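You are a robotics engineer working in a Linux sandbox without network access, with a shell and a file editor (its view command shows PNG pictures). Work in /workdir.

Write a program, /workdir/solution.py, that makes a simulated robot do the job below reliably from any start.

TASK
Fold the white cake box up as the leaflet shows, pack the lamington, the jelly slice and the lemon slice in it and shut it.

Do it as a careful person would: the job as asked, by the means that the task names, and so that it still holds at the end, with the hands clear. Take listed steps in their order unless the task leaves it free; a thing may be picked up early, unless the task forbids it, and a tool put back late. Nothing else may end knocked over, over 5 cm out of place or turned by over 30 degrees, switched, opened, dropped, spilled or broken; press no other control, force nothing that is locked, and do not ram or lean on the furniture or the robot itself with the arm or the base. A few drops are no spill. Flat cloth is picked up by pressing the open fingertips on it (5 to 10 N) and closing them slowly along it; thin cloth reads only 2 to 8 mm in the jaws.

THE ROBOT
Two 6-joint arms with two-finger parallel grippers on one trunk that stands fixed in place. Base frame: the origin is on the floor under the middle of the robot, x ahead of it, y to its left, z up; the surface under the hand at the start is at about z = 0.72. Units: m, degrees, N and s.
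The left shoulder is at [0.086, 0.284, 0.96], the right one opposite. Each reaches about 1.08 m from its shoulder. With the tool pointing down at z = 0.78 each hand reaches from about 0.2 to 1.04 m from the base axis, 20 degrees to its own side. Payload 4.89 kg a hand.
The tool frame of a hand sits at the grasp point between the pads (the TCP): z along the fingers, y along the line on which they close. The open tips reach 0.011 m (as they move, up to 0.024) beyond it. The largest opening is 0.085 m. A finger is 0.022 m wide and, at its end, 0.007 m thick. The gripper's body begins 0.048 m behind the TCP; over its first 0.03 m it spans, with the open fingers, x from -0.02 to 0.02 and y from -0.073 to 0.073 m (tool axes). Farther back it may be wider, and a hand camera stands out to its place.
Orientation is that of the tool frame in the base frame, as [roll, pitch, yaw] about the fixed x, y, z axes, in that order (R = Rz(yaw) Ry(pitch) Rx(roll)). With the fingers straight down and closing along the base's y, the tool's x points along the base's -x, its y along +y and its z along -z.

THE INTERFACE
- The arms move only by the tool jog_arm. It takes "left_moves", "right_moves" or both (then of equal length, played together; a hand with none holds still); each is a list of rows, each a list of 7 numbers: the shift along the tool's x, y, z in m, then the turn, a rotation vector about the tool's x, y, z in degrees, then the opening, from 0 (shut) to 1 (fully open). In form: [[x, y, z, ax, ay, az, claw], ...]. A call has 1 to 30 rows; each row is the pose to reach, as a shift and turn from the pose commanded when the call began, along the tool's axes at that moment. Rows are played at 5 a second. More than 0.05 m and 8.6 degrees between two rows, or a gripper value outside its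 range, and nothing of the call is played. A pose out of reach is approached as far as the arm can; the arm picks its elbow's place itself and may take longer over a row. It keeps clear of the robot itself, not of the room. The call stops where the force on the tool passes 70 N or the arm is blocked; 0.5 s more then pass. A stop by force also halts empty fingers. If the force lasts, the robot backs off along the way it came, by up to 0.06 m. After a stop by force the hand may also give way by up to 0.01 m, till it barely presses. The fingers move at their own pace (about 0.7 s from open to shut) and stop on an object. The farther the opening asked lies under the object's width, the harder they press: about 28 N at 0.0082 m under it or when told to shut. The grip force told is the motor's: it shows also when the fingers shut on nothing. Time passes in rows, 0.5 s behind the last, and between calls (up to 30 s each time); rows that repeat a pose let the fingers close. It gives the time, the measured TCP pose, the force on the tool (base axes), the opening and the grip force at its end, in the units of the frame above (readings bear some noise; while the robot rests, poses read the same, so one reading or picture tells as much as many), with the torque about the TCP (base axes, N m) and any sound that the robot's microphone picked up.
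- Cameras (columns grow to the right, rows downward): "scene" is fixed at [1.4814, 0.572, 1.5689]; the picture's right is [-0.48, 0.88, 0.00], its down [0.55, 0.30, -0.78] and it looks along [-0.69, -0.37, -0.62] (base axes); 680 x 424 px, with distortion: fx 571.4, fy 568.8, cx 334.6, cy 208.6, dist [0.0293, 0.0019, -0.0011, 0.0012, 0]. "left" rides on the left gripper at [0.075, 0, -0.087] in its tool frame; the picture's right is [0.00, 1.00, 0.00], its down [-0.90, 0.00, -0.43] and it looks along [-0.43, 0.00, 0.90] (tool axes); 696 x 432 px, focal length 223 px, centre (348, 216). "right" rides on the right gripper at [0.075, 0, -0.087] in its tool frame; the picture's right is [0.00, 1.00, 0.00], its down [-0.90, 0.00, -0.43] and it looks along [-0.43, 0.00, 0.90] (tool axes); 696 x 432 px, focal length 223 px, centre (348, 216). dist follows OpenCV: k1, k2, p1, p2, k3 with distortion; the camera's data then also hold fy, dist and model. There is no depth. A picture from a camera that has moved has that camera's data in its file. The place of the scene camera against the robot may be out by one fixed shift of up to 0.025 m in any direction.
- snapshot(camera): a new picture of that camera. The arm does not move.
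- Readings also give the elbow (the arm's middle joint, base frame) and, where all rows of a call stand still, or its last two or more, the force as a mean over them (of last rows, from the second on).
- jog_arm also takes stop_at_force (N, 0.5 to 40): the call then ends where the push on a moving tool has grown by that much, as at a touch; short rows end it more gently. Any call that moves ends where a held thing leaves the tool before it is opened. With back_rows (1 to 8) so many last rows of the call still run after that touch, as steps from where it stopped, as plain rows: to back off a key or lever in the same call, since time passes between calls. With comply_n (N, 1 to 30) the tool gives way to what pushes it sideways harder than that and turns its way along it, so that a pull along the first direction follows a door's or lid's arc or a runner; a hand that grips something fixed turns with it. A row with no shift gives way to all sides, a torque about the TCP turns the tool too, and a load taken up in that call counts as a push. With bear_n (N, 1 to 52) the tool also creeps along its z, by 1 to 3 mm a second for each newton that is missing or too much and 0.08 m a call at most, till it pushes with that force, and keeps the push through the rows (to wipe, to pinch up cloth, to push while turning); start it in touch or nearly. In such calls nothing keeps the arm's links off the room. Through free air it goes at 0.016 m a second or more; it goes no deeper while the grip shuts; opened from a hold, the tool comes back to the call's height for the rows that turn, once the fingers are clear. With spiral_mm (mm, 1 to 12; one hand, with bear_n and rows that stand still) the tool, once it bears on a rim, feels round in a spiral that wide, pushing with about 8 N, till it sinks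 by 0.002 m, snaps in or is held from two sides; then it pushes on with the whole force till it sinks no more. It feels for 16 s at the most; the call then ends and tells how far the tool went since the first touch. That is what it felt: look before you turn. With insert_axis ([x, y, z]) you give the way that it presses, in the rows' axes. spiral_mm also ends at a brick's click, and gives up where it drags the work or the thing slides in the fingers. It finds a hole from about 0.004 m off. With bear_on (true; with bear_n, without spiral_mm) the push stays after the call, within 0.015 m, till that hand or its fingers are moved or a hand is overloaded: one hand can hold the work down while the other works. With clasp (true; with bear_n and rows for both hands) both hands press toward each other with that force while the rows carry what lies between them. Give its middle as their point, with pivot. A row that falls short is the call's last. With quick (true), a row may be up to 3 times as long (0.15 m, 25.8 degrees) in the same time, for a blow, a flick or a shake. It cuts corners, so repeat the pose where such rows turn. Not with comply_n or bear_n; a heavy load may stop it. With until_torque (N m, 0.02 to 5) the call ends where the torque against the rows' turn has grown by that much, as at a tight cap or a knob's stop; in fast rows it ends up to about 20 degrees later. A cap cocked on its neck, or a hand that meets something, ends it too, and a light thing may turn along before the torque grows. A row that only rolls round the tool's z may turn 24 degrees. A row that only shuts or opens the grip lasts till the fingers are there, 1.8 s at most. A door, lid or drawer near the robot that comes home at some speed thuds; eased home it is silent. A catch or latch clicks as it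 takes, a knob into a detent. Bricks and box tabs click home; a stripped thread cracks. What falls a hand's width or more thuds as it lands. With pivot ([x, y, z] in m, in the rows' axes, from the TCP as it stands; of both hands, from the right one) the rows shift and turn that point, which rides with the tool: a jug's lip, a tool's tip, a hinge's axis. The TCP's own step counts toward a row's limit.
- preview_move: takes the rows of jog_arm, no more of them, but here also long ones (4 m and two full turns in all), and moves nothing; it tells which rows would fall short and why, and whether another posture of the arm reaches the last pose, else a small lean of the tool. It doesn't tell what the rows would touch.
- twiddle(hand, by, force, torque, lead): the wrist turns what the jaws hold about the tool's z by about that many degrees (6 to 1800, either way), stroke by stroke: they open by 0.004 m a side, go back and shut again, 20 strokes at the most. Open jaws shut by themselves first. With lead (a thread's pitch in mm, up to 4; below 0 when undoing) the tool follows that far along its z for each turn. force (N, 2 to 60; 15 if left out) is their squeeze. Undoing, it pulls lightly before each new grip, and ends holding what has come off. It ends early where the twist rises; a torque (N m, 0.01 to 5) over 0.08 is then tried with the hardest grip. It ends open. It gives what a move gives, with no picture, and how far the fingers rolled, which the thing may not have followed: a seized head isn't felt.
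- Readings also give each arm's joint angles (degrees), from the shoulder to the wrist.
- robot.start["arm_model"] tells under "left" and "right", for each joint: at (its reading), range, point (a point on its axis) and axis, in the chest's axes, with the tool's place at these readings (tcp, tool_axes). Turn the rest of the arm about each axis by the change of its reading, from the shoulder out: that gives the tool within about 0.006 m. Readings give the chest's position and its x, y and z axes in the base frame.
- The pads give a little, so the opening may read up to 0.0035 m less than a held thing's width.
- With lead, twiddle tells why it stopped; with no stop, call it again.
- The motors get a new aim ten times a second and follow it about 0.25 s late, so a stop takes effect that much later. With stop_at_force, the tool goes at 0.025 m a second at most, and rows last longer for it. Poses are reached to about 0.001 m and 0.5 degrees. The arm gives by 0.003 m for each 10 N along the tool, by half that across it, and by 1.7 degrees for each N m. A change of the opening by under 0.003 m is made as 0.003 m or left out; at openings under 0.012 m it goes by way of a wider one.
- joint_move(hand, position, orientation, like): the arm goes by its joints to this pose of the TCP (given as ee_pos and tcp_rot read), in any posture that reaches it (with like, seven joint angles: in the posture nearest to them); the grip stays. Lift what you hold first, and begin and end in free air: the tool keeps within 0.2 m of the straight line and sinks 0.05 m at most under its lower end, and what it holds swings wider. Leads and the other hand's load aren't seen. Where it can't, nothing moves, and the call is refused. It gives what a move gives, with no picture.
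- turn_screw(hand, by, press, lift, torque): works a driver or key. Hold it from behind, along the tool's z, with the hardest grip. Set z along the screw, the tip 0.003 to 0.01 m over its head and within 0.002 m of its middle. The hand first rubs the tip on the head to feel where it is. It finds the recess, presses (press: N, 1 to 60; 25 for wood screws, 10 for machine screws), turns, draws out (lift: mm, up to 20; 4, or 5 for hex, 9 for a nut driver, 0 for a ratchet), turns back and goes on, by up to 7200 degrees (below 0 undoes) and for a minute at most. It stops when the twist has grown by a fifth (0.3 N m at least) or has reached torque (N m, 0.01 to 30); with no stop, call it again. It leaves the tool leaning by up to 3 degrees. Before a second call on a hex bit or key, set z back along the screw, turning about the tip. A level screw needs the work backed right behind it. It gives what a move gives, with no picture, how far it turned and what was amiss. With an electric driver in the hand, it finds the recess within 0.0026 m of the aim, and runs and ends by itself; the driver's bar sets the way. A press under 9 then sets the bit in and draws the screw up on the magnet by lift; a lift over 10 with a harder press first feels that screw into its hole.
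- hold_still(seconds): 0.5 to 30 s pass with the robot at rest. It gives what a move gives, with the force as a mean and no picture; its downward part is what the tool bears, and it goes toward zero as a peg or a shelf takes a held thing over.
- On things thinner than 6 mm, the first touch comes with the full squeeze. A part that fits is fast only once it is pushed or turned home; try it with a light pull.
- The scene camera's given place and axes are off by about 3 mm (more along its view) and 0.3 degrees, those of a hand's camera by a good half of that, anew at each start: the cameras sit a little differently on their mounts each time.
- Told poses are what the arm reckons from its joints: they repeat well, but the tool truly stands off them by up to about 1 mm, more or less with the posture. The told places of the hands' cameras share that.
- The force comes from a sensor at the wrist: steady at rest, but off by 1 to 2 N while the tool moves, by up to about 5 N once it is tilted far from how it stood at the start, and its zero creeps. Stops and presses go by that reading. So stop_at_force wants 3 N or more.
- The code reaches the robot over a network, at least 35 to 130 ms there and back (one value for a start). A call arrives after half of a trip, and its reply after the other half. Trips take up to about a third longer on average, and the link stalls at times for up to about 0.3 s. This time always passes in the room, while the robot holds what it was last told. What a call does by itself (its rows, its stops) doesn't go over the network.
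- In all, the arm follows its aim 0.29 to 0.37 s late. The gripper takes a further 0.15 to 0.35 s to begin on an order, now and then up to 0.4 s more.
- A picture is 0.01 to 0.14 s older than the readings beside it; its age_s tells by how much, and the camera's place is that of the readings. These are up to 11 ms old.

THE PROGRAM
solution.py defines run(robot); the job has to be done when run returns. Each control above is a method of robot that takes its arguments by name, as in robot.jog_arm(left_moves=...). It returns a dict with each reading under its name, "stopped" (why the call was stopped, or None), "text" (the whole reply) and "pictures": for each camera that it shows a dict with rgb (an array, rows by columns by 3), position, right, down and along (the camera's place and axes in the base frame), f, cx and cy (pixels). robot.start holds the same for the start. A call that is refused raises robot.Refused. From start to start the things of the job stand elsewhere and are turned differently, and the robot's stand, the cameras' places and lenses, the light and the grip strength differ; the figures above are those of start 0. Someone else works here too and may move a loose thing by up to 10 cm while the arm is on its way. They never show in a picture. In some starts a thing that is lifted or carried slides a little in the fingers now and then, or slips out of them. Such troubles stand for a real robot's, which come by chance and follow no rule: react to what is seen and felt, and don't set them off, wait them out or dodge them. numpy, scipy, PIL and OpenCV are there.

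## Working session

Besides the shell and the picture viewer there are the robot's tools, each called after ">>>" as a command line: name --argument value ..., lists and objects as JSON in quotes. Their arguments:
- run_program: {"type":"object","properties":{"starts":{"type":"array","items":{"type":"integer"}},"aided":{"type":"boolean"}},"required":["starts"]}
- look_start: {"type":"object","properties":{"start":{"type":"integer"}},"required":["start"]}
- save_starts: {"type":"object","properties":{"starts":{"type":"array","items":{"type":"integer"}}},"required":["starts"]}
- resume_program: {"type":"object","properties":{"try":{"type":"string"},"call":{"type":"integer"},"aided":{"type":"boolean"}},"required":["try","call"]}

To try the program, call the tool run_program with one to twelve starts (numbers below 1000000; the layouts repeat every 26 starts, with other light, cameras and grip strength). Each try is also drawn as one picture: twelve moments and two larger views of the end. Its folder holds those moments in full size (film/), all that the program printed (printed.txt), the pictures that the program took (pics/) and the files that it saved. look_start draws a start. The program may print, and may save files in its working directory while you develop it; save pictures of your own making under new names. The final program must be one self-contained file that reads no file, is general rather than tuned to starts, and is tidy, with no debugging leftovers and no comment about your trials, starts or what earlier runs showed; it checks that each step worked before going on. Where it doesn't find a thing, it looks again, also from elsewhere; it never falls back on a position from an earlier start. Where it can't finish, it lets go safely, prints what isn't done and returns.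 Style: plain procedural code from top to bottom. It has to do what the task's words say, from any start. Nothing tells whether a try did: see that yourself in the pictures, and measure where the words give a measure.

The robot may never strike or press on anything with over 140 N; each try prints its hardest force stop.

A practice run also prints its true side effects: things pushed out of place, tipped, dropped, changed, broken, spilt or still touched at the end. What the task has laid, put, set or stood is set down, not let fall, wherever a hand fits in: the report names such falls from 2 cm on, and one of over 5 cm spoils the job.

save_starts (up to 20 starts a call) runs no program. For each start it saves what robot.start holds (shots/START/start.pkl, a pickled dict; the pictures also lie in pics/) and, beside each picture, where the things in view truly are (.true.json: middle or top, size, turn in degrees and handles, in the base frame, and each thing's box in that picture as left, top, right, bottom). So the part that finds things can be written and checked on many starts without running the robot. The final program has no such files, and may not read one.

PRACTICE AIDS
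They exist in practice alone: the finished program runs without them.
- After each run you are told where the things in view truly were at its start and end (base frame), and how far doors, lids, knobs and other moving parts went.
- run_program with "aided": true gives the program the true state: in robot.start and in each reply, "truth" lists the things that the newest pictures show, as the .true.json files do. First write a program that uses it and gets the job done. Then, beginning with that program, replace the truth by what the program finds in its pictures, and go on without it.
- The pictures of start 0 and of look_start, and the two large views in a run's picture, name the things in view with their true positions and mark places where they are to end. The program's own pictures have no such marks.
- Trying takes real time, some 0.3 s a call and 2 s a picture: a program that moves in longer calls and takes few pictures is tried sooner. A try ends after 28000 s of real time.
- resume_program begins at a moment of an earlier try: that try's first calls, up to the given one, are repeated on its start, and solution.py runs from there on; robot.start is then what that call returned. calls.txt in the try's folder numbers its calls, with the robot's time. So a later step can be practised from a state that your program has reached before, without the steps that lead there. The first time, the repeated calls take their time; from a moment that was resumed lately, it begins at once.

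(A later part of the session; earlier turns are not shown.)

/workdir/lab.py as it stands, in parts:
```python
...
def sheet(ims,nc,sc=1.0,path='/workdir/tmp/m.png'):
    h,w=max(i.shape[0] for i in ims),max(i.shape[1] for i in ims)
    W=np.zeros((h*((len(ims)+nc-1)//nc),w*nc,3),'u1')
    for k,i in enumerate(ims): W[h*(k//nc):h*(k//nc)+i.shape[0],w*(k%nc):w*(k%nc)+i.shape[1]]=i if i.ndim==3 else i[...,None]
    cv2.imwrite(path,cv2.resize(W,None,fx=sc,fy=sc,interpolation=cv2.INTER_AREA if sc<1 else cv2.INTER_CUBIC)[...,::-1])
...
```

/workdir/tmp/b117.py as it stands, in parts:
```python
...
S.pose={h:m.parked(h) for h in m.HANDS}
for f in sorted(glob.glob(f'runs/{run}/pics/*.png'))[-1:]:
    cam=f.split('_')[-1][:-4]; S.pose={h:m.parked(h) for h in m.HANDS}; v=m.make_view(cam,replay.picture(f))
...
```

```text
truly, parts that move: white cake box left side turns from 90 (shut) to 0 (open) degrees: -0 at the start, -0 to 146.3 on the way, 89.4 at the end; white cake box left back ear turns from 90 (shut) to 0 (open) degrees: 0 at the start, -27.9 to 157.2 on the way, 89.5 at the end; white cake box left front ear turns from 90 (shut) to 0 (open) degrees: -0 at the start, -27.9 to 151.9 on the way, 89.6 at the end; white cake box right front ear turns from 90 (shut) to 0 (open) degrees: -0 at the start, -27.9 to 151.2 on the way, 89.6 at the end; white cake box back wall turns from 90 (shut) to 0 (open) degrees: -0 at the start, -0.1 to 90.5 on the way, 87.9 at the end; white cake box left lid wing turns from 90 (shut) to 0 (open) degrees: 0 at the start, 0 to 160.1 on the way, 92.8 at the end; white cake box front wall turns from 90 (shut) to 0 (open) degrees: -0 at the start, -0 to 90.5 on the way, 89.5 at the end; white cake box inner wall turns from 90 (shut) to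 0 (open) degrees: -0 at the start, -0 to 107.6 on the way, 92.5 at the end
The box is folded, packed and shut.
```

```bash
cd /workdir
cmp solution.py tmp/final_v4.py && echo "final in place"; python3 - <<'EOF'
import glob,cv2,numpy as np,lab
ims=[]
for d in sorted(glob.glob('runs/060_*')):
    fs=[f for f in sorted(glob.glob(d+'/pics/*.png')) if 'scene' not in f]; best=None
    for f in fs[::-1]:
        im=cv2.imread(f)[...,::-1].astype('f4'); r,g,b=im.transpose(2,0,1)
        red=cv2.erode(((r>2.2*g)&(r>70)&(b>0.85*g)).astype('u1'),np.ones((5,5))); yel=cv2.erode(((g>1.4*b)&(r<1.22*g)&(g>90)).astype('u1'),np.ones((5,5)))
        if red.sum()>200 and yel.sum()>200: best=f; break
    im=np.ascontiguousarray(cv2.imread(best or fs[-3])[...,::-1])
    cv2.putText(im,(best or fs[-3])[9:].replace('/pics',''),(5,28),0,1,(0,255,0),2); ims.append(im)
lab.sheet(ims,3,0.6)
EOF
```

```text
final in place
```

View /workdir/tmp/m.png

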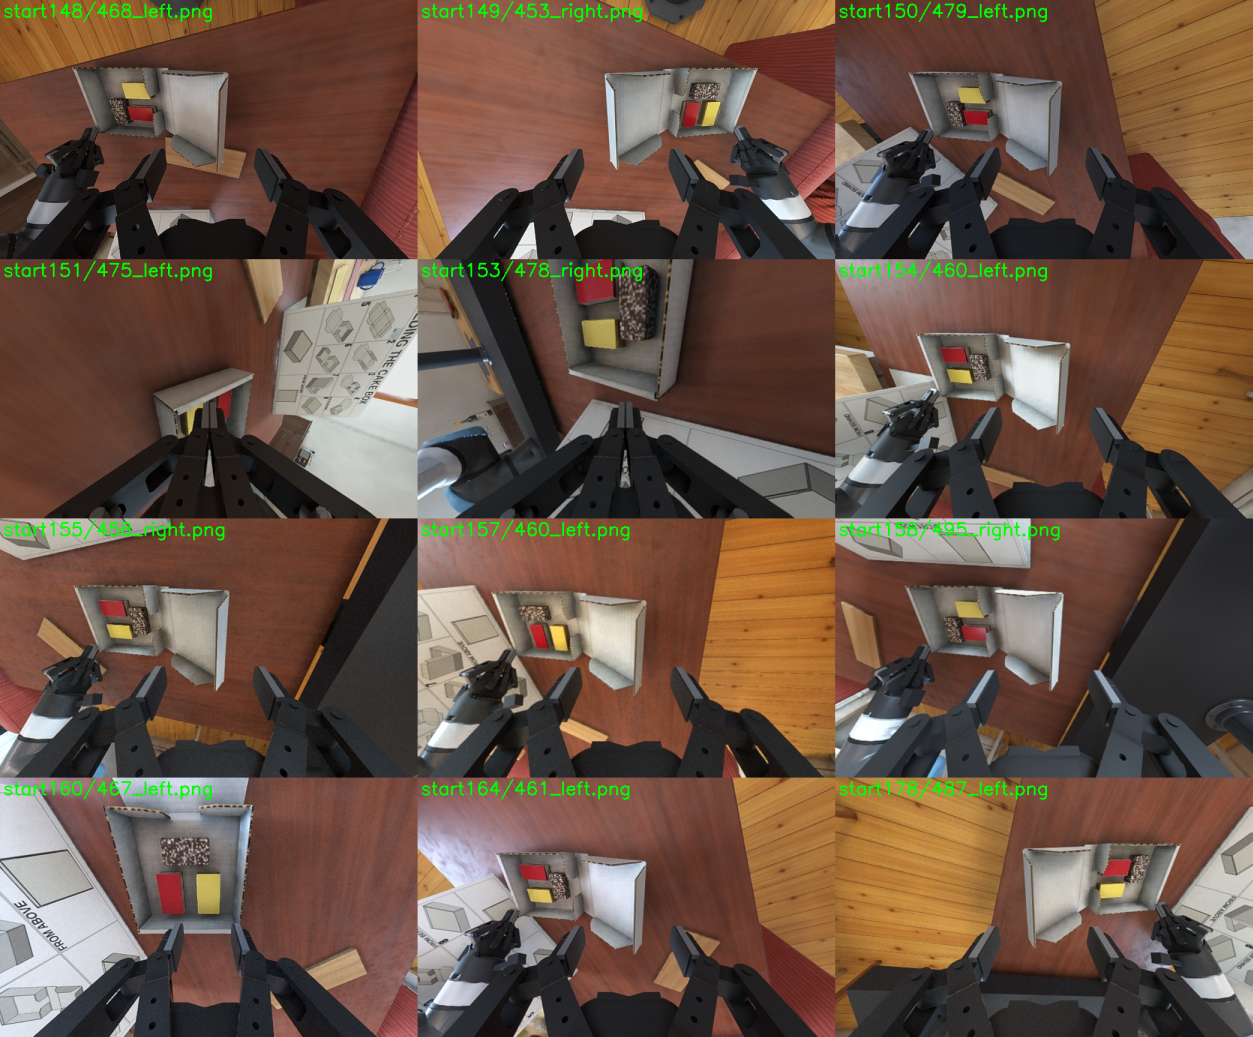

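```bash
cd /workdir && cmp solution.py tmp/final_v4.py && echo same && ls runs/060_start151 && ls runs/060_start151/pics | grep png | tail -30 && tail -30 runs/060_start151/printed.txt
```

```text
same
calls.txt
film
film.png
pics
printed.txt
solution.py
281_right.png
294_right.png
296_left.png
297_right.png
302_right.png
316_left.png
319_left.png
359_left.png
360_right.png
361_left.png
362_right.png
368_left.png
370_left.png
412_left.png
413_right.png
414_left.png
415_right.png
421_left.png
426_left.png
453_left.png
454_right.png
455_left.png
456_right.png
462_left.png
465_left.png
472_left.png
475_left.png
476_right.png
481_right.png
494_left.png
The box is folded, packed and shut.
```

```bash
cd /workdir && python3 -c "
from PIL import Image, ImageDraw
n=['462_left','465_left','472_left','475_left','476_right','481_right']
W,H=696,432
s=Image.new('RGB',(W*2,H*3))
for i,k in enumerate(n):
    im=Image.open(f'runs/060_start151/pics/{k}.png').convert('RGB'); ImageDraw.Draw(im).text((5,5),k,fill=(255,0,0)); s.paste(im,((i%2)*W,(i//2)*H))
s.save('tmp/chk151.png')
"
```

```text
(no output)
```

View /workdir/tmp/chk151.png

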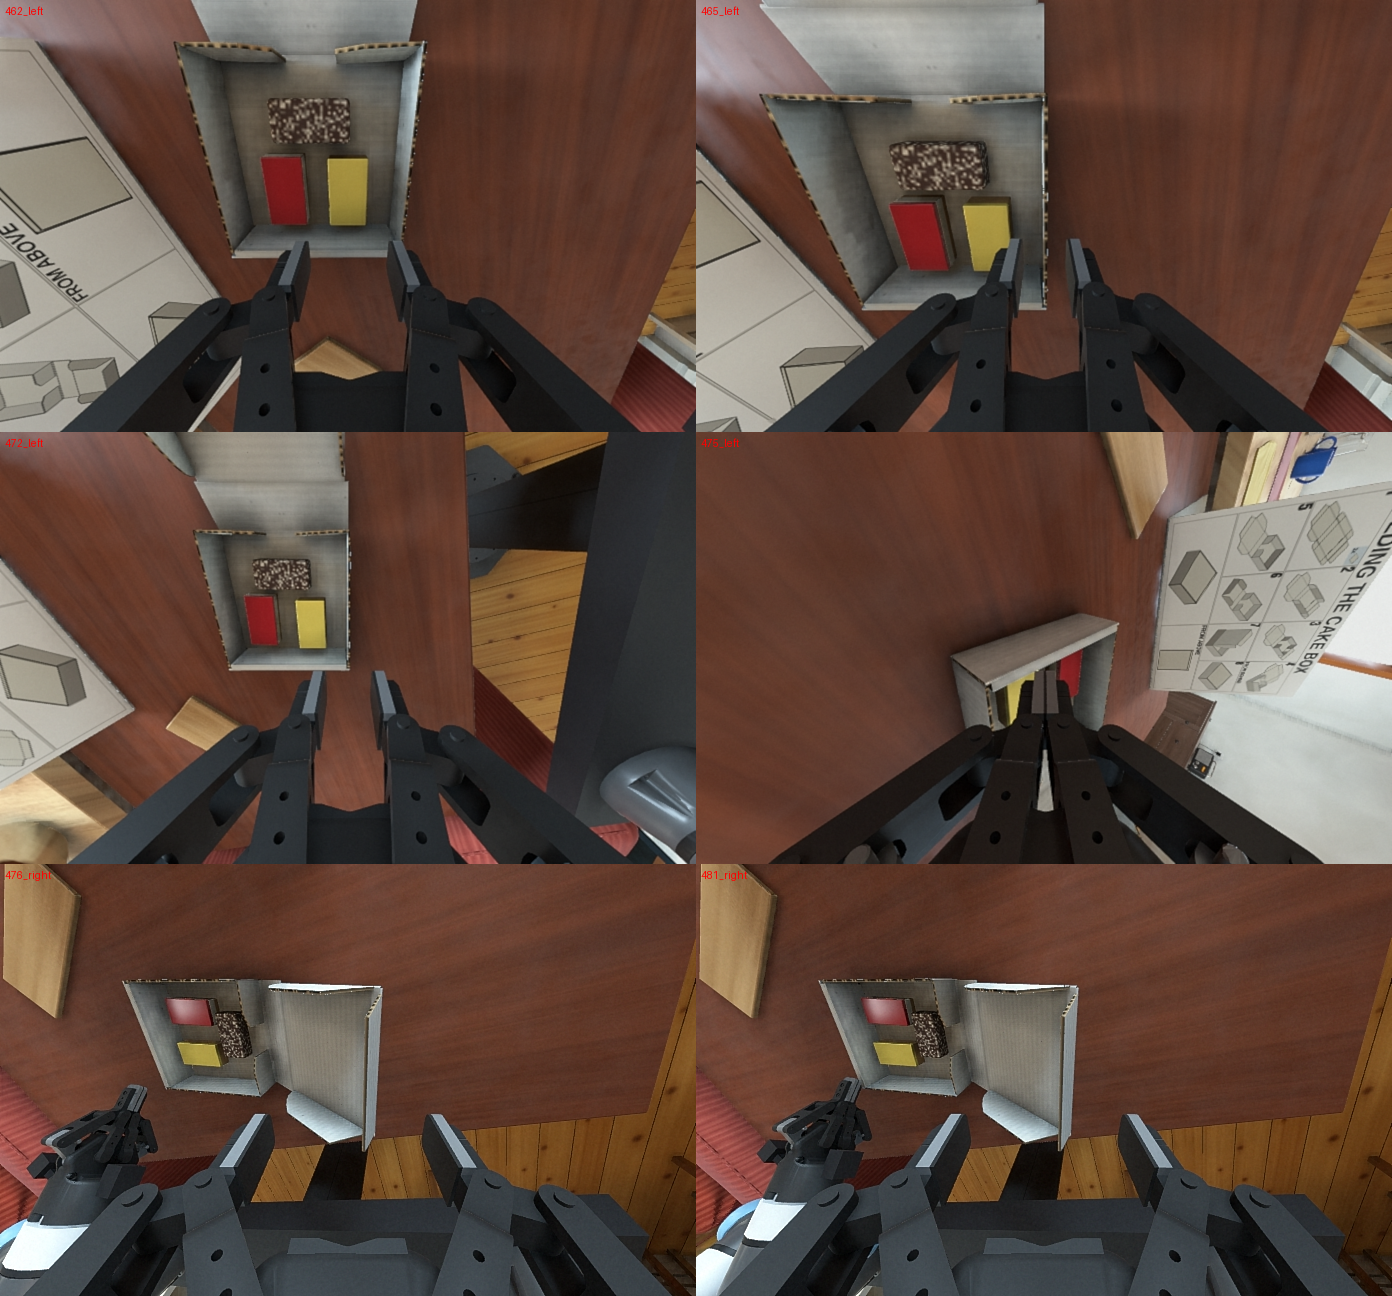

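View /workdir/runs/060_start151/film.png

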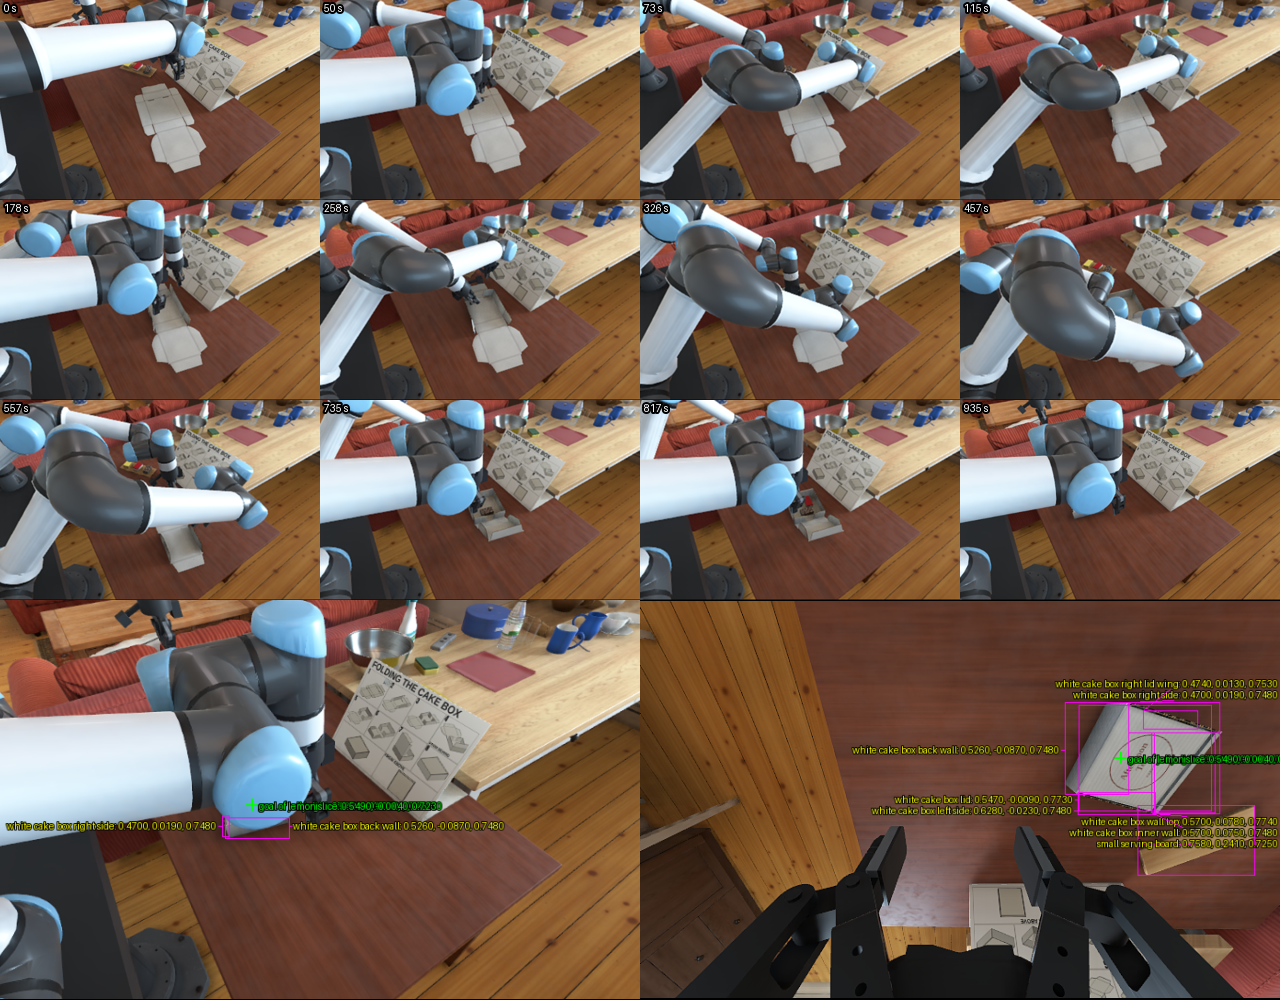

